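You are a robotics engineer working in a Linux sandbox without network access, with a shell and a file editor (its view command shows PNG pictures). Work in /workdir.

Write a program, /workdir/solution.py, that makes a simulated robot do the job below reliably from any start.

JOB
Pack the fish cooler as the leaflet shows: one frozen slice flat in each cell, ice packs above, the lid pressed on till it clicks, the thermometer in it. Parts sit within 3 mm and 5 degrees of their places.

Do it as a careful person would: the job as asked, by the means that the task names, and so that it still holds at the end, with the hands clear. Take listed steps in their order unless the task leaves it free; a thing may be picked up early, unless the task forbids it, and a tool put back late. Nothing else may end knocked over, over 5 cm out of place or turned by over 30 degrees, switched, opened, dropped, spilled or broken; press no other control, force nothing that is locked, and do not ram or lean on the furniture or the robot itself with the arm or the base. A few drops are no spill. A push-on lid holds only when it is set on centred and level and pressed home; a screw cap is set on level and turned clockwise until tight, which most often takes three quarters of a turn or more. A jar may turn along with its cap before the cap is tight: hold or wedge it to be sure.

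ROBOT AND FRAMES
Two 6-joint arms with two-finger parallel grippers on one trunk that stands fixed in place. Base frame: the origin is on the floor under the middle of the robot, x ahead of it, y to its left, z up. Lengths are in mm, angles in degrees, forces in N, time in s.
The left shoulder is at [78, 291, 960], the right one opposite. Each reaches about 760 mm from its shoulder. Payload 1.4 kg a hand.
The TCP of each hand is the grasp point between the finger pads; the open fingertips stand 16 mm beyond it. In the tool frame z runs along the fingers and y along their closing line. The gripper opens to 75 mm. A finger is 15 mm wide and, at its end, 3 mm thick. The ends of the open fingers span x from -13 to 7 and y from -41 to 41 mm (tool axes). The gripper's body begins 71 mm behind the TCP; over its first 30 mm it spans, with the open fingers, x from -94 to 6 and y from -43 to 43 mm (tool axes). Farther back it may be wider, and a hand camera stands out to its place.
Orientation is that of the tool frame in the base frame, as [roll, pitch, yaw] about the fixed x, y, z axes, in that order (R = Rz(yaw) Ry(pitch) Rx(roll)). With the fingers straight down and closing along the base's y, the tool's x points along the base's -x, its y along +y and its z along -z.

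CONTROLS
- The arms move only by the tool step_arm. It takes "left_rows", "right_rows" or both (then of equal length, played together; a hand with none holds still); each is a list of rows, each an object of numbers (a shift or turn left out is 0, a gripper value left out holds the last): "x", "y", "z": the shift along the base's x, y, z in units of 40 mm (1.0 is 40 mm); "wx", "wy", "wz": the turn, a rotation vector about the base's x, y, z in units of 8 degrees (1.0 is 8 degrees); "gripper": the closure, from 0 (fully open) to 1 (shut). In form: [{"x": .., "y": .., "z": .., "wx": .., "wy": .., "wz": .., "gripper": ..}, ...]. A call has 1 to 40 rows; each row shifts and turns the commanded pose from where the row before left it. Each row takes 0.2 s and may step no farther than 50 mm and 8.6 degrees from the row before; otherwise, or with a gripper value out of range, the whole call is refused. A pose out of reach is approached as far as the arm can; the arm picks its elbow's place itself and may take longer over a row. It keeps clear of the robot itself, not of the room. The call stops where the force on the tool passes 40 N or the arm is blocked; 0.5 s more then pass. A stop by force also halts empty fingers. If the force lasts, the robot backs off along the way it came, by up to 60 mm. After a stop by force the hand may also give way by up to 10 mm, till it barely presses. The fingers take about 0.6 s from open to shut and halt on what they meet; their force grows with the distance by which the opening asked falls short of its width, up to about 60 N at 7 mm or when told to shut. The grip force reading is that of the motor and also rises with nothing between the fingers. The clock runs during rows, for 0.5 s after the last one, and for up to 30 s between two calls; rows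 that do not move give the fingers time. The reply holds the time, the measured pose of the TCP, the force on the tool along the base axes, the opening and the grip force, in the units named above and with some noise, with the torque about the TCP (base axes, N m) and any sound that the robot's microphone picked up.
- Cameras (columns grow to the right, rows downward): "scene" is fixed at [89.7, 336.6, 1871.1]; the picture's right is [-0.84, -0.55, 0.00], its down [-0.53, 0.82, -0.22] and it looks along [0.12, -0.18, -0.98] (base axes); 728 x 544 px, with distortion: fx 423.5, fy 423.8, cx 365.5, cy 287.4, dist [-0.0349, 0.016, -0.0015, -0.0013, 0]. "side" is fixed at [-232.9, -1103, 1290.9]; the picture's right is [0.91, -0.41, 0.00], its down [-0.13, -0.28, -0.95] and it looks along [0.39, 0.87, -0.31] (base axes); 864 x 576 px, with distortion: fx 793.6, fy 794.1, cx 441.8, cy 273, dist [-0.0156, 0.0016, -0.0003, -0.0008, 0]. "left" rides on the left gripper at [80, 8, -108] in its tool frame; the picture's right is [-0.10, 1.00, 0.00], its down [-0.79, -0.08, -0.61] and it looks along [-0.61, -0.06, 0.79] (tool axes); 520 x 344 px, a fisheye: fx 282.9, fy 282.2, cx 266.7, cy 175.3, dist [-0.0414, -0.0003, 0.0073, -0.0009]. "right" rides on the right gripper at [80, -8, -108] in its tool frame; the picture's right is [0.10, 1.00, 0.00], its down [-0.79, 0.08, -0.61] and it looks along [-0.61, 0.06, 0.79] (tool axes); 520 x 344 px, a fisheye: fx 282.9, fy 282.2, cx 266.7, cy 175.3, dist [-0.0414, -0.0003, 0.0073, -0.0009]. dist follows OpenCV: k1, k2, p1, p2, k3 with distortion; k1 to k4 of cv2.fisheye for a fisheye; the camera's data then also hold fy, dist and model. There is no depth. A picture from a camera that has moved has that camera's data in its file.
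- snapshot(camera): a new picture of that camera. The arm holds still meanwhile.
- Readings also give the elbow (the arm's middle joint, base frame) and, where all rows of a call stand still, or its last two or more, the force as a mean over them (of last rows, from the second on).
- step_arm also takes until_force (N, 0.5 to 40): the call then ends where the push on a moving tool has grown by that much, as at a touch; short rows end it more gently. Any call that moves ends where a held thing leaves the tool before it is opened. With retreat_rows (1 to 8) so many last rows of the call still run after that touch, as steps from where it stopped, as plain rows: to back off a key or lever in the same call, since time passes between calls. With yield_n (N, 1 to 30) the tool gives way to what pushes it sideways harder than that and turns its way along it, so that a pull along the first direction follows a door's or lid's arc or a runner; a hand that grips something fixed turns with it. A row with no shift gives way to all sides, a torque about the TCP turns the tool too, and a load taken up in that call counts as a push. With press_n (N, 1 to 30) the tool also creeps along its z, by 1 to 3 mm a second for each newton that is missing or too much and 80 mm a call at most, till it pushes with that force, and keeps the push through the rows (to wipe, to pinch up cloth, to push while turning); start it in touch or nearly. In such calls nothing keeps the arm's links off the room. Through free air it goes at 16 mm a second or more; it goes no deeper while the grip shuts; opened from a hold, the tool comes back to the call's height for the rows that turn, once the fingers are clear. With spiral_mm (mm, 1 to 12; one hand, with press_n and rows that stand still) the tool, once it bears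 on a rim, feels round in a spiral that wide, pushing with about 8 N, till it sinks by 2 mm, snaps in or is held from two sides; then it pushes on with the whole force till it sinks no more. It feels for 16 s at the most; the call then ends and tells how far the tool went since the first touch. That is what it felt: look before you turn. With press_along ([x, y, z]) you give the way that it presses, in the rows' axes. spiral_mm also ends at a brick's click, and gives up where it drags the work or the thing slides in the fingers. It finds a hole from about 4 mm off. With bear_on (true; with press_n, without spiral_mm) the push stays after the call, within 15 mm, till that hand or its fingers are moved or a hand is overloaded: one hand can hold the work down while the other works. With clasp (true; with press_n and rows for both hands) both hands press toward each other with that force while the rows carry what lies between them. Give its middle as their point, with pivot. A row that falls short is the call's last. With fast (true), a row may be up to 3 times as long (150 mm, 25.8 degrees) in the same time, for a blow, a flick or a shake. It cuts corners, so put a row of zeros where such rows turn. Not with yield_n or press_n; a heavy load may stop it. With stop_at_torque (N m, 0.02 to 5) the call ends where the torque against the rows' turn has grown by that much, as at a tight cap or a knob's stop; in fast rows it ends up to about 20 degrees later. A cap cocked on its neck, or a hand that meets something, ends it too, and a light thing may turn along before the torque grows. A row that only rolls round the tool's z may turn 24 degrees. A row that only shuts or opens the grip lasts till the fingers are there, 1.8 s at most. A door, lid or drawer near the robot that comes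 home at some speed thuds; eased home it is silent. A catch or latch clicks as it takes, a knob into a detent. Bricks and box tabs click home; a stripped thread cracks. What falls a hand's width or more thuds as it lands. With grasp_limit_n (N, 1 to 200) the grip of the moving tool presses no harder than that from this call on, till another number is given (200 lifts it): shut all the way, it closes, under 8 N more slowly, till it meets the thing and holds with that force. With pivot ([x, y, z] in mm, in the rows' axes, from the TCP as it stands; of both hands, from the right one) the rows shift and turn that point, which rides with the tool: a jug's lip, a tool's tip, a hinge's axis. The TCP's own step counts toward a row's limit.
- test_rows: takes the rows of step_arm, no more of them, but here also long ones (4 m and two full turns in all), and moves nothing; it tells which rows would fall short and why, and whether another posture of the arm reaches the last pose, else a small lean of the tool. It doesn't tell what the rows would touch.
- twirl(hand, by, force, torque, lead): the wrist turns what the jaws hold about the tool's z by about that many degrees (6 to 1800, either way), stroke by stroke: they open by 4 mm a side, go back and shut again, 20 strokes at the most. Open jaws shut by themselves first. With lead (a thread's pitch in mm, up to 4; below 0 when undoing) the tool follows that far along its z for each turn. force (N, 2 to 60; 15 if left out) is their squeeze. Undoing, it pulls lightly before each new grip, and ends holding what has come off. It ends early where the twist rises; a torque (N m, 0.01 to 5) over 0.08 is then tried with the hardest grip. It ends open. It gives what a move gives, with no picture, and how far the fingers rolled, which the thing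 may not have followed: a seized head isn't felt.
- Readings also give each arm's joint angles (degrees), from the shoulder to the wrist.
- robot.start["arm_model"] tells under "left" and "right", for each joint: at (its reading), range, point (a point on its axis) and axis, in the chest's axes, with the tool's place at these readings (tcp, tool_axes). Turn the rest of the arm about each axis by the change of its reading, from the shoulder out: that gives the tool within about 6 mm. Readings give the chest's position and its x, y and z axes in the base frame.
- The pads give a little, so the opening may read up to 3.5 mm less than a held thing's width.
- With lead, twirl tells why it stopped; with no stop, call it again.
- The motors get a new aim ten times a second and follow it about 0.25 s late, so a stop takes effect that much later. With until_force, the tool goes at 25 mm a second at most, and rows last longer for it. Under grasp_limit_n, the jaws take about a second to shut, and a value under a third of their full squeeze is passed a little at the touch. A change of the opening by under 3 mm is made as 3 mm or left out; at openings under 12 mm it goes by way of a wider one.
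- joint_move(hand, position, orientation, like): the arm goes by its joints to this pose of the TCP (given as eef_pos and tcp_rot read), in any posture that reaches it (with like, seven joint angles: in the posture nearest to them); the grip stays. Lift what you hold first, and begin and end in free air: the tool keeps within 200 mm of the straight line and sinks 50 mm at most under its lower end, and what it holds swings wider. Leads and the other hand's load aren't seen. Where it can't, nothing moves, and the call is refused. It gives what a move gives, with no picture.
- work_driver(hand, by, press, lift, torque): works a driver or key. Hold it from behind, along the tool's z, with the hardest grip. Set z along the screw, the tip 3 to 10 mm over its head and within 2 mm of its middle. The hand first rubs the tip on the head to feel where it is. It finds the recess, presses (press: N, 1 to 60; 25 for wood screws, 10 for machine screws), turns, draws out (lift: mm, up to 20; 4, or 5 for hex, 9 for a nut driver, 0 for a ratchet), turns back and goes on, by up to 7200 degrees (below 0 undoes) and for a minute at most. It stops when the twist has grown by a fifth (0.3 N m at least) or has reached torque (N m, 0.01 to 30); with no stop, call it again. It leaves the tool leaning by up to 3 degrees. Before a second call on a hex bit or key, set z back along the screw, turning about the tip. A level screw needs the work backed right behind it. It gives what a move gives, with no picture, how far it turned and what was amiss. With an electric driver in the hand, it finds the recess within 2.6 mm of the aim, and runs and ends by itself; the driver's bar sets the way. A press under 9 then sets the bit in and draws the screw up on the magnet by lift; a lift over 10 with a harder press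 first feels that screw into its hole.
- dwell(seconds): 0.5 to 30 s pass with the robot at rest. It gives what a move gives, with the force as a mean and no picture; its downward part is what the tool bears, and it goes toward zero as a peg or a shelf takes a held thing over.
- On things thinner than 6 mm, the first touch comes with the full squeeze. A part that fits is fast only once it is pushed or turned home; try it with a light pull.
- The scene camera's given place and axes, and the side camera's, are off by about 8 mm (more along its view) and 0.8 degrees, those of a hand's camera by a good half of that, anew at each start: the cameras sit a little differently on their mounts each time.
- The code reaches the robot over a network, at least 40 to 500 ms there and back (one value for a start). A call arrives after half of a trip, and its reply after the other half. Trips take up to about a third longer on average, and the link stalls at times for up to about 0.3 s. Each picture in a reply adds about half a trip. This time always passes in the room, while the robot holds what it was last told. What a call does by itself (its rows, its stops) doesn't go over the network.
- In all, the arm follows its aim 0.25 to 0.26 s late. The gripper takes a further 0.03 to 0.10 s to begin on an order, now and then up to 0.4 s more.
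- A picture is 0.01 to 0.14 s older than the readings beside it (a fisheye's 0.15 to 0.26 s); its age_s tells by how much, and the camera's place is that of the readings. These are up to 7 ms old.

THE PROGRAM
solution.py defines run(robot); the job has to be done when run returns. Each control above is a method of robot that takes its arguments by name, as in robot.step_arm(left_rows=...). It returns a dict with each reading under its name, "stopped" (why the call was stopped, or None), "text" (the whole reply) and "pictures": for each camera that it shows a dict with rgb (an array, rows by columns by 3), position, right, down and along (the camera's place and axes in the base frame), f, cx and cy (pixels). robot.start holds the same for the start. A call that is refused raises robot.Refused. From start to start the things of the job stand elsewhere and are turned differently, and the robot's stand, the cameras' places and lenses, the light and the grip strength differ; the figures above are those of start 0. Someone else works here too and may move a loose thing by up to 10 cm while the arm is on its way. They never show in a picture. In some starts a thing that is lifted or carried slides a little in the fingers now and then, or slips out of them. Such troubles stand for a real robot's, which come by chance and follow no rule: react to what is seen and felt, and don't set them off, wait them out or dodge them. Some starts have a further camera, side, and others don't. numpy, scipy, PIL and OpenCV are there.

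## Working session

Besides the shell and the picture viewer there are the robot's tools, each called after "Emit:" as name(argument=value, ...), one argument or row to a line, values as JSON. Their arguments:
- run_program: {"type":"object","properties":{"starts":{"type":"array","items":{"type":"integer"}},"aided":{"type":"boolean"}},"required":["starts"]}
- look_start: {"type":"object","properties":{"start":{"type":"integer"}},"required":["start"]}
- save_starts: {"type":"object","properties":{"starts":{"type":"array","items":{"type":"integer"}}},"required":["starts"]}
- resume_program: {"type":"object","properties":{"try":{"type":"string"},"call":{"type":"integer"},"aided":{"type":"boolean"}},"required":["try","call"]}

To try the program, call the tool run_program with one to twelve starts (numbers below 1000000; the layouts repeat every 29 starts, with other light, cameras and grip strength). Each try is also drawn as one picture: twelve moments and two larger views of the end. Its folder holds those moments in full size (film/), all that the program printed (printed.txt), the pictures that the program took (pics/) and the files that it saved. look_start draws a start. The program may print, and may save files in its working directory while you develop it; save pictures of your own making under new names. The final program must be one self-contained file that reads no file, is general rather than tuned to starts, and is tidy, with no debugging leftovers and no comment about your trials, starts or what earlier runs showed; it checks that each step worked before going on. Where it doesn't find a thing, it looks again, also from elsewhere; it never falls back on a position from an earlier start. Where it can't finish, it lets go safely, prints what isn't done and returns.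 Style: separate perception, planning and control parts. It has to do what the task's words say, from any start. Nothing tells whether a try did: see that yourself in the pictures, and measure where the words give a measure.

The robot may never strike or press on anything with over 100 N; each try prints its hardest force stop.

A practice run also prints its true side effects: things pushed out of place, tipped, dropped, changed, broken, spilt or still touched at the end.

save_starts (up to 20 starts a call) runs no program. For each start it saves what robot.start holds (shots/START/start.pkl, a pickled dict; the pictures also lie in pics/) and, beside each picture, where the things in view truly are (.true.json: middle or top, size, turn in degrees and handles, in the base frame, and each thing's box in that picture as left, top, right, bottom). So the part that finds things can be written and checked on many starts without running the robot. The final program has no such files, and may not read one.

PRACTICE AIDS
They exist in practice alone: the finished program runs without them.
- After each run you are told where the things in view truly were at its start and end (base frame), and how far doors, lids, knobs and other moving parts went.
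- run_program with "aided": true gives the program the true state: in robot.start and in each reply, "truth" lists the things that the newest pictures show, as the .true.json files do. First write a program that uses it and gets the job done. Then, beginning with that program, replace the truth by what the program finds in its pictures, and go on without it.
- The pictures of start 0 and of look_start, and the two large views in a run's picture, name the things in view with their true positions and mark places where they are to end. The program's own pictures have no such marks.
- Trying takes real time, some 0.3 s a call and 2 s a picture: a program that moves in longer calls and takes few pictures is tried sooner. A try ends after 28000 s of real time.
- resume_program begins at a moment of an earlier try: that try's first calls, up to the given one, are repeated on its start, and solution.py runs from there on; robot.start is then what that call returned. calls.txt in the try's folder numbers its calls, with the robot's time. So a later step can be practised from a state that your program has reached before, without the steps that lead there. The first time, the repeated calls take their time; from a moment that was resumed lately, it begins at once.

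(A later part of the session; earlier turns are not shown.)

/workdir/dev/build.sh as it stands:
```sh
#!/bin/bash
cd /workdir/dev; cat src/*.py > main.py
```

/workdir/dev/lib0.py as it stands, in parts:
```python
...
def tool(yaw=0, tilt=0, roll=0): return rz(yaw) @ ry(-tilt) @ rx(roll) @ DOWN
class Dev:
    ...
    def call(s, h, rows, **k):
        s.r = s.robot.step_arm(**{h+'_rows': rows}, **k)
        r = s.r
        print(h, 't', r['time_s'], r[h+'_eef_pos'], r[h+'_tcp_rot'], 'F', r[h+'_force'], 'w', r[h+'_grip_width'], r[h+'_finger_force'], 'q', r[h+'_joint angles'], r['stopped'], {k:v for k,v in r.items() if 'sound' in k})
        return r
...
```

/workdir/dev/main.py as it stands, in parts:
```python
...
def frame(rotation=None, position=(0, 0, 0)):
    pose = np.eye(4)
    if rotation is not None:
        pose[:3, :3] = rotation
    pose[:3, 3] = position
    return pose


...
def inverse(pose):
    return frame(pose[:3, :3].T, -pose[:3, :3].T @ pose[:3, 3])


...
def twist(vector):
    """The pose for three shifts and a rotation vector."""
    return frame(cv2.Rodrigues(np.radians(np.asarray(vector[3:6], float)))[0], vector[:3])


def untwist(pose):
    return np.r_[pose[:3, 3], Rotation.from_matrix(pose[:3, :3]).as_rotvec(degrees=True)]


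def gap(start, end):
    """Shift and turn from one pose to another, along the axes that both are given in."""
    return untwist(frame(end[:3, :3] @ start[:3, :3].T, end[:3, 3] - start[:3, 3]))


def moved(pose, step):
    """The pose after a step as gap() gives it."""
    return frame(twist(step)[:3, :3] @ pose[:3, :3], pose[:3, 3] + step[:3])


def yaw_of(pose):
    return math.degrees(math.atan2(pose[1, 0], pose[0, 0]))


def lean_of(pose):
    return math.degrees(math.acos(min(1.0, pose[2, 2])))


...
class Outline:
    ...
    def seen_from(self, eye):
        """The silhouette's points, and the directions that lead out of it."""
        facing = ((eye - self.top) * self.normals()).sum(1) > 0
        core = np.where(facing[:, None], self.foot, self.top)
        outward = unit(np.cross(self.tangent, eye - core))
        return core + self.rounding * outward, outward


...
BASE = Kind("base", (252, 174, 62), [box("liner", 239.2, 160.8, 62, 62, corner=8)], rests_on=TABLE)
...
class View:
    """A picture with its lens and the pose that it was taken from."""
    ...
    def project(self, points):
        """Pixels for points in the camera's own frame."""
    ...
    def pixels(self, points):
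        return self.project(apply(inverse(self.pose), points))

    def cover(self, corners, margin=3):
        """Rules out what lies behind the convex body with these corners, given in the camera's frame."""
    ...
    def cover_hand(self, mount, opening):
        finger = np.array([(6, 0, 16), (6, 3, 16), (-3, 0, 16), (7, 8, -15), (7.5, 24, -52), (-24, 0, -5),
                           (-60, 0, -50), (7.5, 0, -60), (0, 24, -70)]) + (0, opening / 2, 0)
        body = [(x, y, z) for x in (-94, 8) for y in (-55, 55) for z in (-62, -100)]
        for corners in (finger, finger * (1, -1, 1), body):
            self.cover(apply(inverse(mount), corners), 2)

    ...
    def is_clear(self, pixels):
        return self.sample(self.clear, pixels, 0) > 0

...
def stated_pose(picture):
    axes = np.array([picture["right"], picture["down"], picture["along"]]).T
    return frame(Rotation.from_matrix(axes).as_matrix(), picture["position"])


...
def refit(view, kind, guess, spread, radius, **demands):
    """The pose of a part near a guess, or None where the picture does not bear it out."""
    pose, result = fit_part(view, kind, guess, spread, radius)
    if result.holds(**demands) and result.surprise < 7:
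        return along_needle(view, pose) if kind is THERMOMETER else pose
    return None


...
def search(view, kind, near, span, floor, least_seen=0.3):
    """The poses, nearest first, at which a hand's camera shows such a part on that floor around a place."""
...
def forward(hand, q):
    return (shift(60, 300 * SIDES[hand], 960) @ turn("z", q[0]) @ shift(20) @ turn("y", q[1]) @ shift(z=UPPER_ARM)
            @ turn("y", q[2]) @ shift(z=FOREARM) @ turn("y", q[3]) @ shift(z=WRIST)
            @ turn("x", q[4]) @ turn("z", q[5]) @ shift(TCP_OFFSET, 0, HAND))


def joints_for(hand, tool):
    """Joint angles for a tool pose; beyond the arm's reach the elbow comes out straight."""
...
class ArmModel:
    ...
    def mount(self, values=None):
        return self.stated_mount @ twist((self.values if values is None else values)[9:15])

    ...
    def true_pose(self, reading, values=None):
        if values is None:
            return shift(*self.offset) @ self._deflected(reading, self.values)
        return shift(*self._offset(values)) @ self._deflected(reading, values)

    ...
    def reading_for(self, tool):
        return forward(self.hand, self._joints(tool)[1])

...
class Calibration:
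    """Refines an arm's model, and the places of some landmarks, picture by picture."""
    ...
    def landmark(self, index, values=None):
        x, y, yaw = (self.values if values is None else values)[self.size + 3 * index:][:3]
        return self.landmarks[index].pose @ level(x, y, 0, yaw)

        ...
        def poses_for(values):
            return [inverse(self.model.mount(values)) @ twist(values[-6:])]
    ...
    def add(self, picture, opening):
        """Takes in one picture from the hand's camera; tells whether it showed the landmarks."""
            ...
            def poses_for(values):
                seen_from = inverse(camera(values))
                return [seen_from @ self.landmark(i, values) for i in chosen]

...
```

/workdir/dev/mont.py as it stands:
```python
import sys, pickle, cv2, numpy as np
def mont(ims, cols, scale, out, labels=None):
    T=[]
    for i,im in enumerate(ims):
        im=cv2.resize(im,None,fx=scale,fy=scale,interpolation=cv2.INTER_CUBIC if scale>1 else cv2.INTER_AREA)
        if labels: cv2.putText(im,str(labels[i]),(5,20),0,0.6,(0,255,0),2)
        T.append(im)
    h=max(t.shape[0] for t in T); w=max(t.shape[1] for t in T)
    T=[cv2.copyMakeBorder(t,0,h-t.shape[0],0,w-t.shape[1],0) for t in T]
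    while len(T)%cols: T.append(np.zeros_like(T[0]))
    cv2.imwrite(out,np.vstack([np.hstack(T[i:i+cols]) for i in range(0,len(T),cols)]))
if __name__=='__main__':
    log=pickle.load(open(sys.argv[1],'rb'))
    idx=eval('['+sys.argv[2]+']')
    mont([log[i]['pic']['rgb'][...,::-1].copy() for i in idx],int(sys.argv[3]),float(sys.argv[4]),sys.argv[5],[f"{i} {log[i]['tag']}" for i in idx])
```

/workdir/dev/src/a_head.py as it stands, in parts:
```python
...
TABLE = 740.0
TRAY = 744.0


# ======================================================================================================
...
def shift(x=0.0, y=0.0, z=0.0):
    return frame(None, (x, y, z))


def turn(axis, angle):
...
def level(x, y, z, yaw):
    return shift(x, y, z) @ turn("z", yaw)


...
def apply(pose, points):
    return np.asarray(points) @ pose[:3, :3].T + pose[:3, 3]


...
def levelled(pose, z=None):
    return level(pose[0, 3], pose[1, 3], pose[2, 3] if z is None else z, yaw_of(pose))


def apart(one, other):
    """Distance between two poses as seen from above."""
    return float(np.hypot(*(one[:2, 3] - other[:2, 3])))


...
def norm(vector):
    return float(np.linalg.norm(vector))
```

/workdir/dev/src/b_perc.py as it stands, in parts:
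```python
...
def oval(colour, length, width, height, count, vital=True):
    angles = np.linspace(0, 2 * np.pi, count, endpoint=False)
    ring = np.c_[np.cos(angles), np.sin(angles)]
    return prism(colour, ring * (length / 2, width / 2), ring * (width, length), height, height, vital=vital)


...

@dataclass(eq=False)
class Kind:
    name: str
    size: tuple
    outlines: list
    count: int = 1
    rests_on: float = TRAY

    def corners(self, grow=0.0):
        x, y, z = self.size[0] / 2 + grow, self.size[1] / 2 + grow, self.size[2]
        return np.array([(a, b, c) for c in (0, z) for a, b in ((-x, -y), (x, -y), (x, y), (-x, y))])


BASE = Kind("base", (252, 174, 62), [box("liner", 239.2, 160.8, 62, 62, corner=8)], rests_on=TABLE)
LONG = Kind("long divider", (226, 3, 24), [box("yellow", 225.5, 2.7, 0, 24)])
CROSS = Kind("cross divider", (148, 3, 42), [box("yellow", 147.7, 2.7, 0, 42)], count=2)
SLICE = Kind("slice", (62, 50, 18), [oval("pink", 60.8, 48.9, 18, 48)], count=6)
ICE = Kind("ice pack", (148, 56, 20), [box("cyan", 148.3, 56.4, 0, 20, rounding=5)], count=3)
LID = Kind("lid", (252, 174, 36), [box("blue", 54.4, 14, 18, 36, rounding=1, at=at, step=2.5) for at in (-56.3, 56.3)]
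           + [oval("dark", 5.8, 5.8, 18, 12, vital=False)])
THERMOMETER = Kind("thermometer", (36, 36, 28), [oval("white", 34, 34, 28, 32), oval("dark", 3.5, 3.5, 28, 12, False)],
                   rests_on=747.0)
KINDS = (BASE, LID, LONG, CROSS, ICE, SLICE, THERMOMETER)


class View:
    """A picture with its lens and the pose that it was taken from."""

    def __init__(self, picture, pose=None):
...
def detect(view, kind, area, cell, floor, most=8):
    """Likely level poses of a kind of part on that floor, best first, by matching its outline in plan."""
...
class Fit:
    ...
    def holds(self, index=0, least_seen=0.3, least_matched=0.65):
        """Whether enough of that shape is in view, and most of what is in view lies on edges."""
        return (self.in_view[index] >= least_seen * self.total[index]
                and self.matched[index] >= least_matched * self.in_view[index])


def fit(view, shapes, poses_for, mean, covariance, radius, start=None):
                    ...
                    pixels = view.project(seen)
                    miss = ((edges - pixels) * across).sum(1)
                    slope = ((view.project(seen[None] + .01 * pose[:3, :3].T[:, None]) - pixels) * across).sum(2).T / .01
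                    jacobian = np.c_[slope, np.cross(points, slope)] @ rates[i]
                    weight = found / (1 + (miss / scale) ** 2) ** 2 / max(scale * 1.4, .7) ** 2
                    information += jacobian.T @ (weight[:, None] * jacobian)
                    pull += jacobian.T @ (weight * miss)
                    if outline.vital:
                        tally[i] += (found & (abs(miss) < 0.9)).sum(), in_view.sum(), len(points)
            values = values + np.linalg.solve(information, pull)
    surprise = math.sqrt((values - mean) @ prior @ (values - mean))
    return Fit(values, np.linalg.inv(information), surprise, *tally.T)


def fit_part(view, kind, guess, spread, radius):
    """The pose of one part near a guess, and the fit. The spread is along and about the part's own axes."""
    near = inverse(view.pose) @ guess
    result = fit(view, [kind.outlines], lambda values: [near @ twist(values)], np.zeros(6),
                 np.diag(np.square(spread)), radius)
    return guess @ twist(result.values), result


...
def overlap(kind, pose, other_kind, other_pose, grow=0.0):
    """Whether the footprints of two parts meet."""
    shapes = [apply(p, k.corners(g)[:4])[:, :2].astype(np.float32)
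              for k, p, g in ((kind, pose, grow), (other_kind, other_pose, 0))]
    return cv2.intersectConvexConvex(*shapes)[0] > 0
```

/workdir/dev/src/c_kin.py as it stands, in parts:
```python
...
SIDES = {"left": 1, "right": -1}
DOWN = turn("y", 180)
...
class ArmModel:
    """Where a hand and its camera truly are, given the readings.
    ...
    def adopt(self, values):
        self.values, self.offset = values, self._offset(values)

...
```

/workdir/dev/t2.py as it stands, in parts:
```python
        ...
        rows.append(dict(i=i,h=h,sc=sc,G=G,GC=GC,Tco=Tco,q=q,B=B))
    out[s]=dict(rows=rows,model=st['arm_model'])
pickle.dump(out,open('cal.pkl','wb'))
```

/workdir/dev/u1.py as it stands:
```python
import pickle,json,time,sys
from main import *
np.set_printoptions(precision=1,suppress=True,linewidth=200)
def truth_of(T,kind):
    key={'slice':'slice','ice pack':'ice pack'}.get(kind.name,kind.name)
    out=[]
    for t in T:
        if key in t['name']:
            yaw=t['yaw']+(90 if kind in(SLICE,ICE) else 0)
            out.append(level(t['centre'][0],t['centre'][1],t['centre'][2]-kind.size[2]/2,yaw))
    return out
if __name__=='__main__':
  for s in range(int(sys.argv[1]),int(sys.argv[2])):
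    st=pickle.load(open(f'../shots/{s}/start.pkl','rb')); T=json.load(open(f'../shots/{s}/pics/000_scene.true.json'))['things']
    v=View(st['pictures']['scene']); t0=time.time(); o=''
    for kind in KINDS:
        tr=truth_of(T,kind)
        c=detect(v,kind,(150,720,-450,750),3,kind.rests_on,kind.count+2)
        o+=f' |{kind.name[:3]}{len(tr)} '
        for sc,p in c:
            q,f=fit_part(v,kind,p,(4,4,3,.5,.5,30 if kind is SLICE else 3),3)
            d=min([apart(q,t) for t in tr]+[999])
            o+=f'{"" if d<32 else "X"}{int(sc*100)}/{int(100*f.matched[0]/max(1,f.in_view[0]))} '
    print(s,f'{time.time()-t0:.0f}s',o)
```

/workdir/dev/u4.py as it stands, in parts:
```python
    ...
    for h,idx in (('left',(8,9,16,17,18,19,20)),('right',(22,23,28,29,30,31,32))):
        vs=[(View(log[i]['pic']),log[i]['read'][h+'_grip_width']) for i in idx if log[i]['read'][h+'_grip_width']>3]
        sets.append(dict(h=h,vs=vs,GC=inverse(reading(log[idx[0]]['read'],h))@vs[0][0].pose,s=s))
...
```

```bash
cd /workdir/dev; python3 - <<'EOF'
s=open('src/b_perc.py').read()
s=s.replace("""                        tally[i] += (found & (abs(miss) < 0.9)).sum(), in_view.sum(), len(points)""","""                        close = abs(miss) < .6 + .4 * np.linalg.norm(slope, axis=1)
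                        tally[i] += (found & close).sum(), in_view.sum(), len(points)""")
s=s.replace('oval("white", 34, 34, 28, 32), oval("dark", 3.5, 3.5, 28, 12, False)','oval("white", 34.4, 34.4, 28, 32), oval("dark", 3.5, 3.5, 28.4, 24, False)')
open('src/b_perc.py','w').write(s)
s=open('src/c_kin.py').read()
s=s[:s.index("@dataclass(eq=False)\nclass Part")]
open('src/c_kin.py','w').write(s)
s=open('src/b_perc.py').read()
s+='''@dataclass(eq=False)
class Part:
    kind: Kind
    pose: np.ndarray

    def meets(self, other, grow=None):
        grow = -min(self.kind.size[1] / 2 - 1.5, 8) if grow is None else grow
        return overlap(self.kind, self.pose, other.kind, other.pose, grow)


def survey(views, known=(), kinds=KINDS):
    """The parts that the fixed camera's pictures show lying about, apart from those already known."""
    parts = list(known)
    for kind in kinds:
        candidates = []
        for view in views:
            for score, pose in detect(view, kind, WORK_AREA, 3, kind.rests_on, kind.count + 3):
                pose, result = fit_part(view, kind, pose, (3, 3, 3, .2, .2, 20 if kind is SLICE else 2), 3)
                if score > (.85 if kind in (LID, THERMOMETER) else .65) and result.holds(least_matched=.4):
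                    merit = score + .2 * result.matched[0] / result.total[0]
                    candidates.append((merit, Part(kind, levelled(pose, kind.rests_on))))
        for _, part in sorted(candidates, key=lambda candidate: -candidate[0]):
            if sum(other.kind is kind for other in parts) < kind.count and not any(map(part.meets, parts)):
                parts.append(part)
    return parts[len(known):]


'''
open('src/b_perc.py','w').write(s)
s=open('src/a_head.py').read()
s=s.replace("TRAY = 744.0\n","TRAY = 744.0\nWORK_AREA = (150, 740, -460, 760)\n")
open('src/a_head.py','w').write(s)
EOF
cat > src/d_plan.py <<'EOF'
# Where the parts belong, in the cooler base's frame, in the leaflet's order.
FLOOR, LEDGE, RIM = 12.0, 36.0, 62.0
BAYS = (-77.0, 0.0, 77.0)
LID_SEAT = shift(z=56)
STEPS = ((LONG, [shift(z=FLOOR)]),
         (CROSS, [level(x, 0, FLOOR, 90) for x in (-38.5, 38.5)]),
         (SLICE, [level(x, y, FLOOR, 90) for x in BAYS for y in (-37.6, 37.6)]),
         (ICE, [level(x, 0, LEDGE, 90) for x in BAYS]),
         (LID, [LID_SEAT]),
         (THERMOMETER, [LID_SEAT @ level(0, 0, 2, 34)]))
TRAVEL_HEIGHT = 885.0


@dataclass(eq=False)
class Grasp:
    """A way to hold a part: the tool's pose in the part's frame, and what the fingers meet there."""
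    tool: np.ndarray
    tilt: float
    width: float
    opening: float
    force: float
    cost: float


def tool_at(x, y, tip_height, yaw, tilt):
    """The tool pose with the fingertips at a point; tilted fingers point away from the camera's side."""
    return level(x, y, tip_height, yaw) @ turn("y", -tilt) @ DOWN @ shift(-1.5, 0, -16)


def grasps_for(kind):
    def family(x, tip_height, yaw, tilts, best, width, opening, force, cost=0.0):
        return [Grasp(turn("z", flip) @ tool_at(x, 0, tip_height, yaw, tilt), tilt, width, opening, force,
                      cost + abs(tilt - best) / 8) for flip in (0, 180) for tilt in tilts]
    if kind is LONG:
        return family(-56, 9, 0, (0, 8, 16), 0, 3, 22, 35)
    if kind is CROSS:
        return family(-18, 27, 0, (0, 8, 16, 24), 4, 3, 22, 35)
    if kind is SLICE:
        return family(0, 9, 0, (-8, 0, 4, 10, 15, 20, 24, 28), 14, 50, 66, 20)
    if kind is ICE:
        return family(-6, 7, 0, (0, 8, 15, 22, 30, 38), 16, 56, 72, 30)
    if kind is LID:
        return [grasp for yaw in (90, -90) for grasp in family(56.3, 21, yaw, (0, 8, 15, 22, 30, 36), 10, 54, 72, 45)]
    return [grasp for yaw in range(-34, 146, 30) for grasp in family(0, 18.5, yaw, (0, 8, 16, 24), 6, 36, 58, 25)]


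def suits_seat(kind, grasp, seat):
    """Whether the fingers' slanted backs and fronts keep off the cooler's rim at that seat."""
    if kind is not SLICE:
        return True
    towards_middle = (seat @ grasp.tool)[1, 0] * seat[1, 3] < 0
    return grasp.tilt >= 10 if towards_middle else grasp.tilt <= 28


def strain(model, tool):
    """A cost for working at this pose and above it; infinite where the arm cannot."""
    leeway = model.leeway(tool)
    for rise in (35, TRAVEL_HEIGHT - tool[2, 3]) if leeway > 2 else ():
        leeway = min(leeway, model.leeway(shift(z=rise) @ tool) + 2)
    return max(0.0, 14 - leeway) / 4 if leeway > 2 else math.inf


def finger_room(part, grasp, others):
    """Whether the open fingers come down beside the part without meeting a neighbour."""
    tips = part.pose @ grasp.tool @ shift(z=16)
    sweep = Kind("fingers", (24, grasp.opening + 12, 0), [])
    return not any(overlap(sweep, levelled(tips), other.kind, other.pose) for other in others if other is not part)


@dataclass
class Move:
    """One hand takes one part to a seat in the cooler or, with no seat, to a place on the tray."""
    cost: float
    hand: str
    part: Part
    grasp: Grasp
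    goal: np.ndarray
    seat: np.ndarray = None


def picks_for(models, part, others):
    picks = []
    for grasp in grasps_for(part.kind):
        crowding = 0 if finger_room(part, grasp, others) else 6
        for hand, model in models.items():
            picks.append((grasp.cost + crowding + strain(model, part.pose @ grasp.tool), hand, grasp))
    return [pick for pick in picks if pick[0] < math.inf]


def placings_for(models, kind, base, seat):
    """The costs of setting a part on a seat, by hand and by the grasp's index."""
    placings = {}
    for index, grasp in enumerate(grasps_for(kind)):
        for hand, model in models.items():
            for goal in (seat, seat @ turn("z", 180)):
                cost = strain(model, base @ goal @ grasp.tool) if suits_seat(kind, grasp, goal) else math.inf
                if cost < math.inf:
                    placings.setdefault((hand, index), []).append((cost, goal))
    return placings


def direct_moves(models, part, others, seat, placings):
    moves = []
    for index, grasp in enumerate(grasps_for(part.kind)):
        for hand, model in models.items():
            if (hand, index) in placings:
                cost = grasp.cost + strain(model, part.pose @ grasp.tool)
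                if cost < math.inf:
                    cost += 0 if finger_room(part, grasp, others) else 6
                    moves += [Move(cost + more, hand, part, grasp, goal, seat) for more, goal in placings[hand, index]]
    return moves


def free_places(part, others, ground):
    """Level poses for a part within the ground's outline, with room for the fingers on both sides."""
    roomy = Kind("room", (part.kind.size[0] + 8, part.kind.size[1] + 40, 0), [])
    for x in np.arange(ground[:, 0].min() + 20, ground[:, 0].max(), 16):
        for y in np.arange(ground[:, 1].min() + 20, ground[:, 1].max(), 16):
            for yaw in range(0, 180, 20):
                pose = level(x, y, TRAY, yaw)
                inside = all(cv2.pointPolygonTest(ground, (float(a), float(b)), True) > -4
                             for a, b, _ in apply(pose, part.kind.corners()[:4]))
                if inside and not any(overlap(roomy, pose, other.kind, other.pose) for other in others
                                      if other is not part):
                    yield pose


def next_move(models, kind, parts, base, seats, ground):
    """The best move of a part to a seat or, where no hand has one, to a place from which there is one."""
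    own = [part for part in parts if part.kind is kind]
    placings = [placings_for(models, kind, base, seat) for seat in seats]
    moves = [[move for part in own for move in direct_moves(models, part, parts, seat, ways)]
             for seat, ways in zip(seats, placings)]
    choices = [len({move.part for move in seat_moves}) for seat_moves in moves]
    ranked = [(move.cost + 2 * count, move) for count, seat_moves in zip(choices, moves) for move in seat_moves]
    if ranked:
        return min(ranked, key=lambda entry: entry[0])[1]
    best = None
    for part in own if kind in (SLICE, ICE) else ():
        picks = sorted(picks_for(models, part, parts), key=lambda pick: pick[0])
        for pose in free_places(part, parts, ground):
            onward = [move.cost for seat, ways in zip(seats, placings)
                      for move in direct_moves(models, Part(kind, pose), [], seat, ways)]
            for cost, hand, grasp in picks if onward else ():
                for goal in (pose, pose @ turn("z", 180)):
                    total = cost + min(onward) + apart(goal, part.pose) / 200
                    if best is None or total < best.cost:
                        total += strain(models[hand], goal @ grasp.tool)
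                        if total < (best.cost if best else math.inf):
                            best = Move(total, hand, part, grasp, goal)
        if best is not None:
            break
    return best


def base_cost(models, base):
    """How hard the hardest seat is to serve with the left hand, with the cooler standing there."""
    worst = 0.0
    for kind, seats in STEPS:
        grasps = grasps_for(kind)
        for seat in seats:
            ways = placings_for({"left": models["left"]}, kind, base, seat)
            worst = max(worst, min([grasps[index].cost + min(cost for cost, _ in goals)
                                    for (_, index), goals in ways.items()], default=math.inf))
    return worst


EOF
./build.sh; cat > u7.py <<'EOF'
from u1 import *
models={h:ArmModel(h,np.eye(4)) for h in SIDES}
for m in models.values(): m.adopt(m.values*0)
def layout(s):
    T=json.load(open(f'../shots/{s}/pics/000_scene.true.json'))['things']
    for c in ('side','left','right'):
        for t in json.load(open(f'../shots/{s}/pics/000_{c}.true.json'))['things']:
            if not any(u['name']==t['name'] and u['centre']==t['centre'] for u in T): T.append(t)
    return [Part(k,p@turn('z',34*(k is THERMOMETER))) for k in KINDS for p in truth_of(T,k)]
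if __name__=='__main__':
  for s in range(29):
    parts=layout(s); base=parts.pop(0).pose; t0=time.time()
    ground=cv2.convexHull(np.vstack([apply(p.pose,p.kind.corners()[:4])[:,:2] for p in parts if p.kind in(SLICE,ICE)]).astype(np.float32))[:,0]
    cs=[base_cost(models,shift(-d)@base) for d in range(0,141,20)]
    d=next((20*i for i,c in enumerate(cs) if c<=3),0); base=shift(-d)@base; o=''
    for kind,seats in STEPS:
        seats=list(seats); o+=' |'
        while seats and any(p.kind is kind for p in parts):
            m=next_move(models,kind,parts,base,seats,ground)
            if m is None: o+=' FAIL'; break
            o+=f' {m.hand[0]}{m.grasp.tilt}'+('>' if m.seat is None else '')+('!' if m.cost>5 else '')
            if m.seat is None: m.part.pose=m.goal
            else: parts.remove(m.part); seats=[x for x in seats if x is not m.seat]
    print(s,f'{time.time()-t0:.0f}s',f'{cs[0]:.1f}',d,o)
EOF
python3 u7.py
```

```text
0 5s 0.5 0  | l0 | l0 l0 | l15 l20 l10 r20 l0 r0> l15 | l15 l38 r30 | l8 | l8
1 2s 0.5 0  | l0 | l0 l0 | l15 l15 l15 l15 l0 l0 | l15 l15 l30 | l8 | l8
2 4s 1.2 0  | l0 | l8 l8 | l24 l4 r20 r28 r4> l15 r10> l15 | l38 r30 r38 | l8 | l8
3 8s 1.1 0  | l0 | l8 l8 | l15 l20 l28 r15> l15 r15> l20 r15> l20 | r30> l15 r22> l15 r15> l15 | l15 | l8
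4 7s 0.5 0  | l0 | l0 l0 | l15 l24 l0 r20 r0> l15 r0> l15 | l22 r30 r15> l15 | l8 | l8
5 6s inf 80  | l0 | l8 l8 | l24 r28 r15> l20 r15> l20 r15> l20 r15> l24 | r38 r30> l30 r22> l30 | l22 | l8
6 6s inf 60  | l8 | l8 l16 | l20 r28 r15> l20 r15> l20 r15> l20 r15> l28 | r38 r30> l30 r22> l30 | l22 | l16
7 4s 0.8 0  | l0 | l0 l8 | l15 l20 l24 r15 r28 r10> l20 | r22 r38 r15> l15 | l8 | l8
8 5s 0.5 0  | l0 | l0 l8 | l15 l15 l10 l10 l20 r15> l15 | l22 l38 r15> l15 | l8 | l8
9 6s 0.5 0  | l0 | l0 l0 | l15 l15 l20 l0 l0 r0> l15 | l15 l22 r15> l15 | l8 | l8
10 3s 0.5 0  | l0 | l0 l0 | l15 l15 l10 r20 l0 r0> l15 | l15 l38 r30 | l8 | l8
11 5s 0.5 0  | l0 | l0 l0 | l15 l15 l15 l15 l-8! r15> l15 | l22 l38 r15> l15 | l8 | l8
12 10s 0.5 0  | l0 | l0 l0 | l15 l15 l15 l20 r15> l15 r15> l15 | l30 r15> l15 r15> l15 | l8 | l8
13 4s 1.2 0  | l0 | l8 l8 | l20 l28 r20 r24 r15 r15> l15 | r15 r30 r15> l30 | l8 | l8
14 3s 0.5 0  | l0 | l0 l8 | l15 l15 r24 r28 r15 r15> l15 | r15 r38 r15> l15 | l8 | l8
15 5s 0.5 0  | l0 | l0 l0 | l15 l10 r15 r20 r0> l15 r0> l15 | l30 r15 r30 | l8 | l8
16 4s 0.9 0  | l0 | l0 l0 | l15 l15 l10 l10 l10 l28 | l15 l30 r15> l15 | l15 | l8
17 5s 0.8 0  | l0 | l8 l8 | l15 l15 l15 l15 l20 r15> l20 | l30 l38 r22> l15 | l22 | l8
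18 12s inf 20  | l0 | l8 l8 | l15 l15 l15 r15> l20 r15> l20 r15> l24 | r38> l15 r30> l15 FAIL | l30 | l16
19 4s 0.5 0  | l0 | l0 l0 | l15 l15 l20 l0 l0 l4 | l15 l22 r15> l15 | l8 | l8
20 8s 0.5 0  | l0 | l0 l0 | l15 l28 l0 r20 r0> l15 r0> l15 | l22 r30 r15> l15 | l8 | l8
21 6s inf 20  | l8 | l8 l16 | l15 l15 l15 l20 l24 r15> l20 | l38 r38> l15 r30> l15 | l36 | l16
22 10s 0.8 0  | l0 | l8 l8 | l15 l15 l15 l28 r15> l15 r15> l20 | l38 r22> l15 r15> l15 | l22 | l8
23 1s 0.5 0  | l0 | l0 l0 | l15 l20 l10 r20 r28 r0 | l38 r15 r38 | l8 | l8
24 3s inf 60  | l0 | l0 l0 | l15 l15 l15 l28 l28 r28 | l38 r38 r15> l15 | l15 | l8
25 2s 0.5 0  | l0 | l0 l0 | l15 l10 r15 r24 r28 r0> l15 | l30 r15 r38 | l8 | l8
26 5s inf 80  | l8 | l8 l16 | r15 r24 r28 r15> l28 r15> l28 r15> l28 | r22 r30 r30>! l38 | l22 | l16
27 9s 0.5 0  | l0 | l8 l8 | l15 l15 l15 l28 r15> l15 r15> l15 | l30 r22> l15 r15> l15 | l22 | l8
28 9s 0.5 0  | l0 | l0 l0 | l15 l0 r4 r0> r15 r4> l15 FAIL | l22 r15 r22 | l8 | l8
```

```bash
cd /workdir/dev; cat > src/e_ctrl.py <<'EOF'
# ======================================================================================================
# Control
# ======================================================================================================

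class Setback(Exception):
    """A step went wrong in a way that another attempt may mend."""


class Link:
    """The robot, and the newest readings that it gave."""

    def __init__(self, robot):
        self.robot, self.reply = robot, robot.start

    def step(self, hand, rows, **options):
        self.reply = self.robot.step_arm(**{hand + "_rows": rows}, **options)

    def snapshot(self, camera):
        return self.robot.snapshot(camera=camera)["pictures"][camera]

    def clicked(self):
        return "click" in self.reply["text"].lower()


class Arm:
    """One arm, moved by where its hand truly is. Its soft joints are followed up by the readings."""

    def __init__(self, link, hand):
        self.link, self.hand = link, hand
        self.command = self.reading()
        self.bias = np.zeros(6)
        self.picture = link.reply["pictures"][hand]
        self.model = ArmModel(hand, inverse(self.command) @ stated_pose(self.picture))
        self.load = None

    def reading(self):
        rotation = Rotation.from_euler("xyz", self.link.reply[self.hand + "_tcp_rot"], degrees=True)
        return frame(rotation.as_matrix(), self.link.reply[self.hand + "_eef_pos"])

    def pose(self):
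        return self.model.true_pose(self.reading())

    def opening(self):
        return self.link.reply[self.hand + "_grip_width"]

    def lag(self):
        """How far the hand stays above its command: a measure of what bears it up."""
        return self.reading()[2, 3] - self.command[2, 3]

    def _play(self, commands, stride):
        rows = []
        for command in commands:
            step = gap(self.command, command)
            count = max(1, math.ceil(norm(step[:3]) / stride), math.ceil(norm(step[3:]) / 8))
            rows += [dict(zip(("x", "y", "z", "wx", "wy", "wz"), map(float, step / count / (40, 40, 40, 8, 8, 8))))] * count
            self.command = command
        rows.append({"x": 0.0})
        for first in range(0, len(rows), 40):
            self.link.step(self.hand, rows[first:first + 40])
            if self.link.reply["stopped"]:
                self.command = moved(self.reading(), self.bias)
                raise Setback(f"the {self.hand} hand was stopped: {self.link.reply['stopped']}")

    def _way(self, start, end):
        """Poses along the straight line, turning the way that keeps the wrist within its range."""
        first, last = joints_for(self.hand, start), joints_for(self.hand, end)
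        count = max(1, math.ceil(norm(end[:3, 3] - start[:3, 3]) / 34), math.ceil(abs(last - first)[[0, 4, 5]].max() / 7))
        return [frame(forward(self.hand, first + share * (last - first))[:3, :3],
                      start[:3, 3] + share * (end[:3, 3] - start[:3, 3]))
                for share in np.arange(1, count) / count] + [end]

    def move(self, *targets, stride=36):
        """Goes through true poses in free air."""
        readings, way = [self.reading()] + [self.model.reading_for(target) for target in targets], []
        for start, end in zip(readings, readings[1:]):
            way += self._way(start, end)
        self._play([moved(pose, self.bias) for pose in way], stride)
        self.bias += .25 * np.clip(gap(self.reading(), self.command) - self.bias, -8, 8)

    def travel(self, target):
        """Goes to a pose by way of the travelling height."""
        here = self.pose()
        if apart(here, target) < 90 and norm(gap(here, target)[3:]) < 25 and here[2, 3] > TRAVEL_HEIGHT - 30:
            return self.move(target)
        over = [shift(z=max(0.0, TRAVEL_HEIGHT - pose[2, 3])) @ pose for pose in (here, target)]
        return self.move(*over, target)

    def error(self, target):
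        return gap(self.reading(), self.model.reading_for(target))

    def nudge(self, step, stride=10):
        self._play([moved(self.command, step)], stride)

    def settle(self, target, within=0.7, tries=7):
        """Makes up for the joints' friction and sag until the hand is at the target."""
        for _ in range(tries):
            error = self.error(target)
            if norm(error[:2]) < within and abs(error[2]) < 2 * within and norm(error[3:]) < .6 * within:
                return
            self.nudge(.85 * error)
        if norm(self.error(target)[:3]) > 6:
            raise Setback(f"the {self.hand} hand does not get to its place")

    def lower(self, target, stride=6.0):
        """Comes down to the target in short, corrected steps; returns the height at which it was held up."""
        free = None
        for _ in range(30):
            error, height = self.error(target), self.reading()[2, 3]
            if error[2] > -.6:
                break
            drop = min(stride, .3 - error[2])
            self.nudge(np.r_[.7 * error[:2], -drop, .7 * error[3:]])
            free = self.lag() if free is None or height - self.reading()[2, 3] > .6 * drop else free
            if self.lag() > free + 9:
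                break
        return -self.error(target)[2]

    def press(self, depth):
        """Presses down by commanding the soft arm that far beyond what it rests on; tells of a click."""
        start, clicked = self.command, False
        for _ in range(int(depth / 8) + 8):
            if self.lag() > depth or clicked:
                break
            self.nudge(np.r_[0, 0, -8, 0, 0, 0], 8)
            clicked = self.link.clicked()
        self._play([frame(start[:3, :3], np.r_[start[:2, 3], self.reading()[2, 3] - 4])], 15)
        return clicked

    def grip(self, opening, force=None):
        options = {} if force is None else {"grasp_limit_n": force}
        self.link.step(self.hand, [{"gripper": float(np.clip(1 - opening / 75, 0, 1))}], **options)

    def _view(self, pose, opening):
        view = View(self.picture, pose)
        view.cover_hand(self.model.mount(), opening)
        return view

    def look(self):
        self.picture = self.link.snapshot(self.hand)
        tool = self.model.true_pose(stated_pose(self.picture) @ inverse(self.model.stated_mount))
        return self._view(tool @ self.model.mount(), self.opening())

    def tool_in(self, view):
        return view.pose @ inverse(self.model.mount())

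    def cover_load(self, view):
        if self.load is not None:
            view.cover(apply(inverse(self.model.mount()) @ self.load.pose, self.load.kind.corners(1)))

    def viewpoint(self, tool, part, lowest, nearest=70):
        """A pose, turned like the tool, from which the camera sees as much of a part as it can."""
        view = self._view(np.eye(4), self.opening())
        self.cover_load(view)
        points = apply(part.pose, np.vstack([outline.top for outline in part.kind.outlines]))
        best, best_merit = None, -math.inf
        for depth in range(nearest, nearest + 141, 20):
            for ahead in range(-60, 61, 20):
                for aside in range(-160, 161, 40):
                    pose = frame(tool[:3, :3], points.mean(0) - tool[:3, :3] @ (ahead, aside, depth))
                    view.pose = pose @ self.model.mount()
                    merit = view.is_clear(view.pixels(points)).mean() - norm(pose[:3, 3] - tool[:3, 3]) / 700
                    if merit > best_merit and pose[2, 3] >= lowest and self.model.leeway(pose) > 2:
                        best, best_merit = pose, merit
        if best is None:
            raise Setback(f"the {self.hand} hand finds no place to look at the {part.kind.name} from")
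        return best


class Packer:
    PARKS = ((190, 500, 990), (210, 170, 990))

    def __init__(self, robot):
        self.link = Link(robot)
        self.arms = {hand: Arm(self.link, hand) for hand in SIDES}
        self.models = {hand: arm.model for hand, arm in self.arms.items()}
        self.parts, self.packed, self.base, self.ground = [], [], None, None

    # ---- Getting to know the table and the arms

    def park(self, hand, index=0):
        x, y, z = self.PARKS[index]
        target = level(x, y * SIDES[hand], z, 0) @ turn("y", -10) @ DOWN
        if apart(self.arms[hand].pose(), target) > 30:
            self.arms[hand].travel(target)

    def overhead_views(self):
        views = []
        for index in (1, 0):
            for hand in SIDES:
                self.park(hand, index)
            views.append(View(self.link.snapshot("scene")))
        return views

    def find_parts(self):
        parts = survey([View(self.link.reply["pictures"]["scene"])] + self.overhead_views())
        self.base = next(part for part in parts if part.kind is BASE)
        self.parts = [part for part in parts if part is not self.base]

    def calibrate(self, hand):
        arm = self.arms[hand]
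        landmarks = [self.base] + [part for part in self.parts if part.kind in (LID, ICE, SLICE)]
        calibration = Calibration(arm.model, landmarks)
        shoulder = shift(60, 300 * SIDES[hand])
        ice = sorted((part for part in landmarks if part.kind is ICE), key=lambda part: part.pose[1, 3])
        slices = sorted((part for part in landmarks if part.kind is SLICE), key=lambda part: apart(part.pose, shoulder))
        lids = [part for part in landmarks if part.kind is LID]
        if hand == "left":
            tour = [([self.base], 0, 12), ([self.base], 10, 32), ([self.base], -60, 5), ([self.base], 40, 0),
                    ([self.base], 95, 5), (slices, 30, 15), (slices, 0, 30), (lids, -20, 15), (lids, 70, 0),
                    ([self.base], 0, 5)]
        else:
            tour = [(ice[1:], 0, 15), (ice, 0, 32), (ice, 60, 5), (slices[1:], -60, 5), (slices[2:], 0, 0),
                    (slices[::-1], -30, 20), ([self.base], -40, 25), ([self.base], 0, 30)]
        for targets, roll, tilt in tour:
            for target in targets[:1]:
                x, y = target.pose[:2, 3] - shoulder[:2, 3]
                tool = tool_at(*target.pose[:2, 3], 860, math.degrees(math.atan2(y, x)) + roll, tilt)
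                try:
                    arm.travel(arm.viewpoint(tool, target, 865))
                except Setback:
                    continue
                arm.look()
                calibration.add(arm.picture, arm.opening())
        for index, part in enumerate(landmarks):
            part.pose = calibration.landmark(index)
        self.park(hand)
        return calibration.pictures >= 3

    # ---- Looking

    def sight(self, view, part, least_seen=.3):
        """Updates a part's pose from a picture, also if it has been moved; tells whether it is there."""
        kind = part.kind
        turned = 15 if kind is SLICE else .1 if kind is THERMOMETER else 2
        pose = refit(view, kind, part.pose, (4, 4, 1.5, .35, .35, turned), 8, least_seen=least_seen)
        if pose is None:
            others = [other for other in self.parts if other is not part]
            poses = [pose for pose in search(view, kind, part.pose, 130, part.pose[2, 3], least_seen)
                     if not any(map(Part(kind, pose).meets, others))]
            pose = poses[0] if poses else None
        if pose is not None:
            part.pose = pose
        return pose is not None

    def resight(self, view, part):
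        """Sharpens a pose that was just seen from nearby, where less of the part may show."""
        turned = 4 if part.kind is SLICE else .1 if part.kind is THERMOMETER else .8
        pose = refit(view, part.kind, part.pose, (1.5, 1.5, .6, .2, .2, turned), 5, least_seen=.15)
        if pose is not None:
            part.pose = pose
        return pose is not None

    def sight_load(self, arm, view):
        """Measures how the held part sits in the fingers."""
        load, tool = arm.load, arm.tool_in(view)
        loose = 2 if load.kind is SLICE else .1 if load.kind is THERMOMETER else .6
        near = inverse(view.pose) @ tool
        for spread, radius in (((1.5, .4, 1.2, .5, 1.5, loose), 6), ((5, 1, 5, 1, 6, 3 * loose), 22)):
            upright = frame(load.pose[:3, :3] @ turn("z", yaw_of(inverse(load.pose)))[:3, :3])
            result = fit(view, [load.kind.outlines], lambda values: [near @ upright @ twist(values) @ upright.T @ load.pose],
                         np.zeros(6), np.diag(np.square(spread)), radius)
            if result.holds(least_seen=.15) and result.surprise < 6:
                load.pose = upright @ twist(result.values) @ upright.T @ load.pose
                return
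        raise Setback(f"the {load.kind.name} is not seen in the fingers")

    # ---- Picking and placing

    def pick(self, arm, part, grasp):
        kind = part.kind
        arm.grip(grasp.opening)
        expected = part.pose
        arm.travel(arm.viewpoint(part.pose @ grasp.tool, part, part.pose[2, 3] + kind.size[2] + 60))
        if not self.sight(arm.look(), part):
            self.parts.remove(part)
            raise Setback(f"the {kind.name} is not where it was")
        if apart(expected, part.pose) > 25:
            raise Setback(f"the {kind.name} has been moved")
        clearance = kind.size[2] - (grasp.tool @ shift(z=16))[2, 3] + 10
        arm.move(shift(z=clearance) @ levelled(part.pose) @ grasp.tool)
        arm.settle(shift(z=clearance) @ levelled(part.pose) @ grasp.tool, 1.5)
        if not self.resight(arm.look(), part):
            arm.move(shift(z=50) @ arm.pose())
            raise Setback(f"the {kind.name} is not under the hand")
        target = part.pose @ grasp.tool
        arm.settle(shift(z=clearance - 4) @ target, 1.0)
        if arm.lower(target) > 3:
            arm.move(shift(z=60) @ target)
            raise Setback(f"the fingers do not come down beside the {kind.name}")
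        arm.settle(target, 1.0, 3)
        arm.grip(0, grasp.force)
        if not -4.5 < arm.opening() - grasp.width < 3:
            arm.grip(grasp.opening)
            arm.move(shift(z=60) @ target)
            raise Setback(f"the fingers closed to {arm.opening()} mm on the {kind.name}")
        held = inverse(arm.pose()) @ part.pose
        arm.load = Part(kind, shift(y=-(held @ inverse(frame(None, grasp.tool[:3, 3])) @ shift())[1, 3] * 0) @ held)
        self.parts.remove(part)
        arm.move(shift(z=45) @ target, stride=8)

    def aim(self, arm, goal):
        return goal @ inverse(arm.load.pose)

    def place(self, arm, move):
        kind, grasp = arm.load.kind, move.grasp
        goal = move.goal
        arm.travel(arm.viewpoint(self.aim(arm, self.base.pose @ goal), self.base, TRAVEL_HEIGHT - 10))
        view = arm.look()
        self.sight_load(arm, view)
        arm.cover_load(view)
        if not self.sight(view, self.base, .2):
            raise Setback("the cooler is not where it was")
        entry = {LONG: 38, CROSS: 56, SLICE: 54, ICE: 62, LID: 62, THERMOMETER: 74}[kind] - goal[2, 3]
        stations = [entry + 7] + [8] * (kind is SLICE)
        arm.move(self.aim(arm, shift(z=RIM + 15 - goal[2, 3] + 15 * (kind is THERMOMETER)) @ self.base.pose @ goal))
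        for height in stations:
            target = self.aim(arm, shift(z=height) @ self.base.pose @ goal)
            if arm.lower(target, 12) > 4:
                raise Setback(f"the {kind.name} is held up above its place")
            arm.settle(target, 1.0)
            view = arm.look()
            self.sight_load(arm, view)
            arm.cover_load(view)
            if kind is not LID:
                self.resight(view, self.base)
            arm.settle(self.aim(arm, shift(z=height - 3) @ self.base.pose @ goal))
        left = arm.lower(self.aim(arm, shift(z=-1.5) @ self.base.pose @ goal), 4)
        if kind in (LONG, CROSS, THERMOMETER):
            arm.press(30)
        self.release(arm, grasp)

    def release(self, arm, grasp):
        kind = arm.load.kind
        arm.grip(arm.opening() + (5 if kind is SLICE else 11))
        arm.load = None
        arm.move(shift(z=12) @ arm.pose(), shift(z=60) @ arm.pose(), stride=12)

    def stage(self, arm, move):
        arm.travel(self.aim(arm, shift(z=35) @ move.goal))
        self.sight_load(arm, arm.look())
        arm.settle(self.aim(arm, shift(z=25) @ move.goal), 1.5)
        arm.lower(self.aim(arm, shift(z=-4) @ move.goal), 8)
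        self.parts.append(Part(arm.load.kind, move.goal))
        self.release(arm, move.grasp)

    def inspect(self, arm, kind, goal):
        arm.grip(75)
        arm.travel(arm.viewpoint(arm.pose(), self.base, TRAVEL_HEIGHT - 10))
        view = arm.look()
        self.sight(view, self.base)
        pose = refit(view, kind, self.base.pose @ goal, (2, 2, 2, 1, 1, 5), 8)
        return None if pose is None else untwist(inverse(self.base.pose @ goal) @ pose)

    def fill(self, kind, seats):
        seats = list(seats)
        for _ in range(3 * len(seats)):
            if not seats:
                return
            move = next_move(self.models, kind, self.parts, self.base.pose, seats, self.ground)
            arm = self.arms[move.hand]
            self.park("left" if move.hand == "right" else "right")
            self.pick(arm, move.part, move.grasp)
            if move.seat is None:
                self.stage(arm, move)
            else:
                self.place(arm, move)
                self.inspect(arm, kind, move.goal)
                seats = [seat for seat in seats if seat is not move.seat]

    def prepare(self):
        self.find_parts()
        for hand in ("right", "left"):
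            self.calibrate(hand)
        corners = [apply(part.pose, part.kind.corners()[:4])[:, :2] for part in self.parts if part.kind in (SLICE, ICE)]
        self.ground = cv2.convexHull(np.vstack(corners).astype(np.float32))[:, 0]

    def pack(self):
        self.prepare()
        for kind, seats in STEPS:
            self.fill(kind, seats)
        for hand in SIDES:
            self.park(hand)


def run(robot):
    Packer(robot).pack()
EOF
cat > hook.py <<'EOF'
"""Development wrapper: logs calls, fits and overlays; the program itself is main.py."""
import sys, pickle, time, traceback, os, functools
import main
from main import *
np.set_printoptions(precision=1,suppress=True,linewidth=220)
LOG=None; ST=dict(n=-1,calls=0,view=None,truth=None,img=None,t=0,tag='',depth=0); MOT=[]
def log(*a): print(f"[{ST['calls']}/{ST['t']:.0f}s]",*a,file=LOG,flush=True)
def p4(T): return '(%.1f %.1f %.1f y%.1f l%.1f)'%(*T[:3,3],yaw_of(T),lean_of(T))
def truths(kind):
    out=[]
    for t in ST['truth'] or []:
        if kind.name in t['name']:
            out.append(level(t['centre'][0],t['centre'][1],t['centre'][2]-kind.size[2]/2,t['yaw']+(90 if kind in(SLICE,ICE) else 0)))
    return out
def flush():
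    if ST['img'] is not None:
        cv2.putText(ST['img'],f"{ST['n']} {ST['tag']}",(5,22),0,.7,(0,255,0),2); cv2.imwrite(f"o/{ST['n']:03d}.jpg",ST['img'])
def wrap(owner,name,after=None,before=None):
    f=getattr(owner,name)
    @functools.wraps(f)
    def g(*a,**k):
        if before: before(*a,**k)
        r=f(*a,**k)
        if after: after(r,*a,**k)
        return r
    setattr(owner,name,g)
def install():
    global LOG
    LOG=open('log.txt','w'); os.makedirs('o',exist_ok=True); os.makedirs('raw',exist_ok=True)
    def snapshot(self,camera):
        flush(); r=self.robot.snapshot(camera=camera); ST['calls']+=1; ST['n']+=1; ST['truth']=r.get('truth'); p=r['pictures'][camera]
        ST['img']=cv2.resize(p['rgb'][...,::-1].copy(),None,fx=1.5,fy=1.5,interpolation=cv2.INTER_CUBIC); ST['rgb']=p['rgb']
        ST['tag']=[f.name for f in traceback.extract_stack() if f.filename.endswith('main.py') and f.name not in('look','g')][-1]
        pickle.dump(dict(pic=p,truth=ST['truth'],reply={k:v for k,v in self.reply.items() if k not in('pictures','truth','arm_model')}),open(f"raw/{ST['n']:03d}.pkl",'wb'))
        log('PIC',ST['n'],camera,ST['tag']); return p
    Link.snapshot=snapshot
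    def stepped(r,self,hand,rows,**k):
        ST['calls']+=1; q=self.reply; ST['t']=q['time_s']; arm=ST['packer'].arms[hand]
        MOT.append(dict(hand=hand,cmd=arm.command.copy(),read=arm.reading(),F=q[hand+'_force'],M=q[hand+'_ft_torque'],n=len(rows),call=ST['calls'],w=q[hand+'_grip_width'],who=traceback.extract_stack()[-5].name))
        extra=[l for l in q['text'].split('\n') if not l.startswith(('left','right','time_s','chest'))]
        extra=[l for l in extra if any(w in l.lower() for w in('sound','click','thud','stop','heard','short'))]
        if q['stopped'] or extra: log('   !!',q['stopped'],extra)
    wrap(Link,'step',stepped)
    f0=main.fit
    def fit(view,shapes,poses_for,*a,**k):
        r=f0(view,shapes,poses_for,*a,**k); ST['fit']=r
        if ST['img'] is not None and view.rgb.shape[:2]==ST['rgb'].shape[:2] and view.fisheye and r.matched.sum()>.5*r.in_view.sum():
            for sh,T in zip(shapes,poses_for(r.values)):
                for ol in sh:
                    u=view.project(apply(T,ol.seen_from(inverse(T)[:3,3])[0]))
                    for x,c in zip(u,view.is_clear(u)):
                        if c: cv2.circle(ST['img'],tuple(np.round(((x+.5)*1.5-.5)*16).astype(int)),12,(0,255,0),-1,cv2.LINE_AA,4)
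        return r
    main.fit=fit
    def fs():
        r=ST['fit']; return f"m{r.matched[0]:.0f}/{r.in_view[0]:.0f}/{r.total[0]:.0f} s{r.surprise:.1f}"
    def b_refit(view,kind,guess,*a,**k): ST['guess']=guess
    def a_refit(r,view,kind,guess,*a,**k):
        log('   refit',kind.name,fs(),'NONE' if r is None else p4(r)+' d'+str(untwist(inverse(guess)@r)))
    wrap(main,'refit',a_refit)
    def b_load(self,arm,view): ST['held']=arm.load.pose.copy()
    wrap(Packer,'sight_load',lambda r,self,arm,view: log('   load',fs(),'d',untwist(inverse(ST['held'])@arm.load.pose),'w',arm.opening()),b_load)
    wrap(Calibration,'add',lambda r,self,*a: log('   cal',r,f"{ST['fit'].matched.sum():.0f}/{ST['fit'].in_view.sum():.0f} s{ST['fit'].surprise:.1f}"))
    wrap(Packer,'calibrate',lambda r,self,h: log('CAL',h,r,self.models[h].values*np.r_[[1]*6,[10]*3,[1]*9]))
    wrap(Packer,'find_parts',lambda r,self: log('PARTS',' '.join(p.kind.name[:3]+str(np.r_[p.pose[:2,3],yaw_of(p.pose)].round().astype(int)) for p in [self.base]+self.parts)))
    wrap(main,'next_move',lambda m,*a,**k: log('MOVE',None if m is None else (m.part.kind.name,m.hand,'tilt',m.grasp.tilt,'cost',round(m.cost,1),p4(m.part.pose),'->',p4(m.goal),'seat' if m.seat is not None else 'stage')))
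    def b_calls(*a,**k): ST['c0']=ST['calls']
    wrap(Arm,'settle',lambda r,self,t,*a,**k: log('   settle',ST['calls']-ST['c0'],self.error(t),'lag %.1f'%self.lag()),b_calls)
    wrap(Arm,'lower',lambda r,self,t,*a,**k: log('   lower',ST['calls']-ST['c0'],self.error(t),'lag %.1f'%self.lag(),'F',self.link.reply[self.hand+'_force']),b_calls)
    wrap(Arm,'grip',lambda r,self,o,f=None: log('   grip %.0f'%o,'->',self.opening(),self.link.reply[self.hand+'_finger_force']))
    for name in ('press','inspect'):
        owner=Arm if name=='press' else Packer
        wrap(owner,name,lambda r,self,*a,name=name,**k: log('  ',name.upper(),r,p4(self.pose()) if name=='press' else ''))
    i0=Setback.__init__
    def init(self,*a): Exception.__init__(self,*a); log('SETBACK',*a); print('setback:',*a)
    Setback.__init__=init
    def save(self,*a,**k):
        link=self.link; robot,reply=link.robot,link.reply; link.robot=None
        pickle.dump(self,open(f"state_{ST['calls']}.pkl",'wb')); link.robot=robot; log('STATE',ST['calls'],getattr(a[0],'name','') if a else '')
    wrap(Packer,'fill',before=save)
def go(robot,job,state=None):
    install(); t0=time.process_time()
    if state:
        P=pickle.load(open(state,'rb')); P.link.robot=robot; byname={k.name:k for k in KINDS}
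        for p in P.parts+[P.base]+list(P.packed): p.kind=byname[p.kind.name]
        ST['calls']=int(state.split('_')[-1][:-4])
    else: P=Packer(robot)
    ST['packer']=P
    try: job(P)
    except Exception: log(traceback.format_exc()); print(traceback.format_exc()[-400:])
    flush(); pickle.dump(MOT,open('mot.pkl','wb')); log('END cpu %.0f'%(time.process_time()-t0))
EOF
cat > ov.py <<'EOF'
import sys,cv2,glob
from mont import mont
run=sorted(glob.glob('/workdir/runs/'+sys.argv[1]+'*'))[-1]; idx=eval('['+sys.argv[2]+']')
mont([cv2.imread(f'{run}/o/{i:03d}.jpg') for i in idx],int(sys.argv[3]),float(sys.argv[4]) if len(sys.argv)>4 else .8,'/workdir/v/a.png')
EOF
./build.sh; cat > ../solution.py <<'EOF'
import sys; sys.path.insert(0,'/workdir/dev')
import hook
from main import *
def run(robot):
    hook.go(robot,lambda P:P.pack())
EOF
python3 - <<'EOF'
s=open('/workdir/dev/src/e_ctrl.py').read()
s=s.replace("""        held = inverse(arm.pose()) @ part.pose
        arm.load = Part(kind, shift(y=-(held @ inverse(frame(None, grasp.tool[:3, 3])) @ shift())[1, 3] * 0) @ held)
""","""        slip = gap(target, arm.pose())[:3]
        slip -= target[:3, 1] * (slip @ target[:3, 1])
        arm.load = Part(kind, inverse(shift(*slip) @ target) @ part.pose)
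""")
open('/workdir/dev/src/e_ctrl.py','w').write(s)
EOF
./build.sh; python3 -c "import hook"
```

```text
(no output)
```

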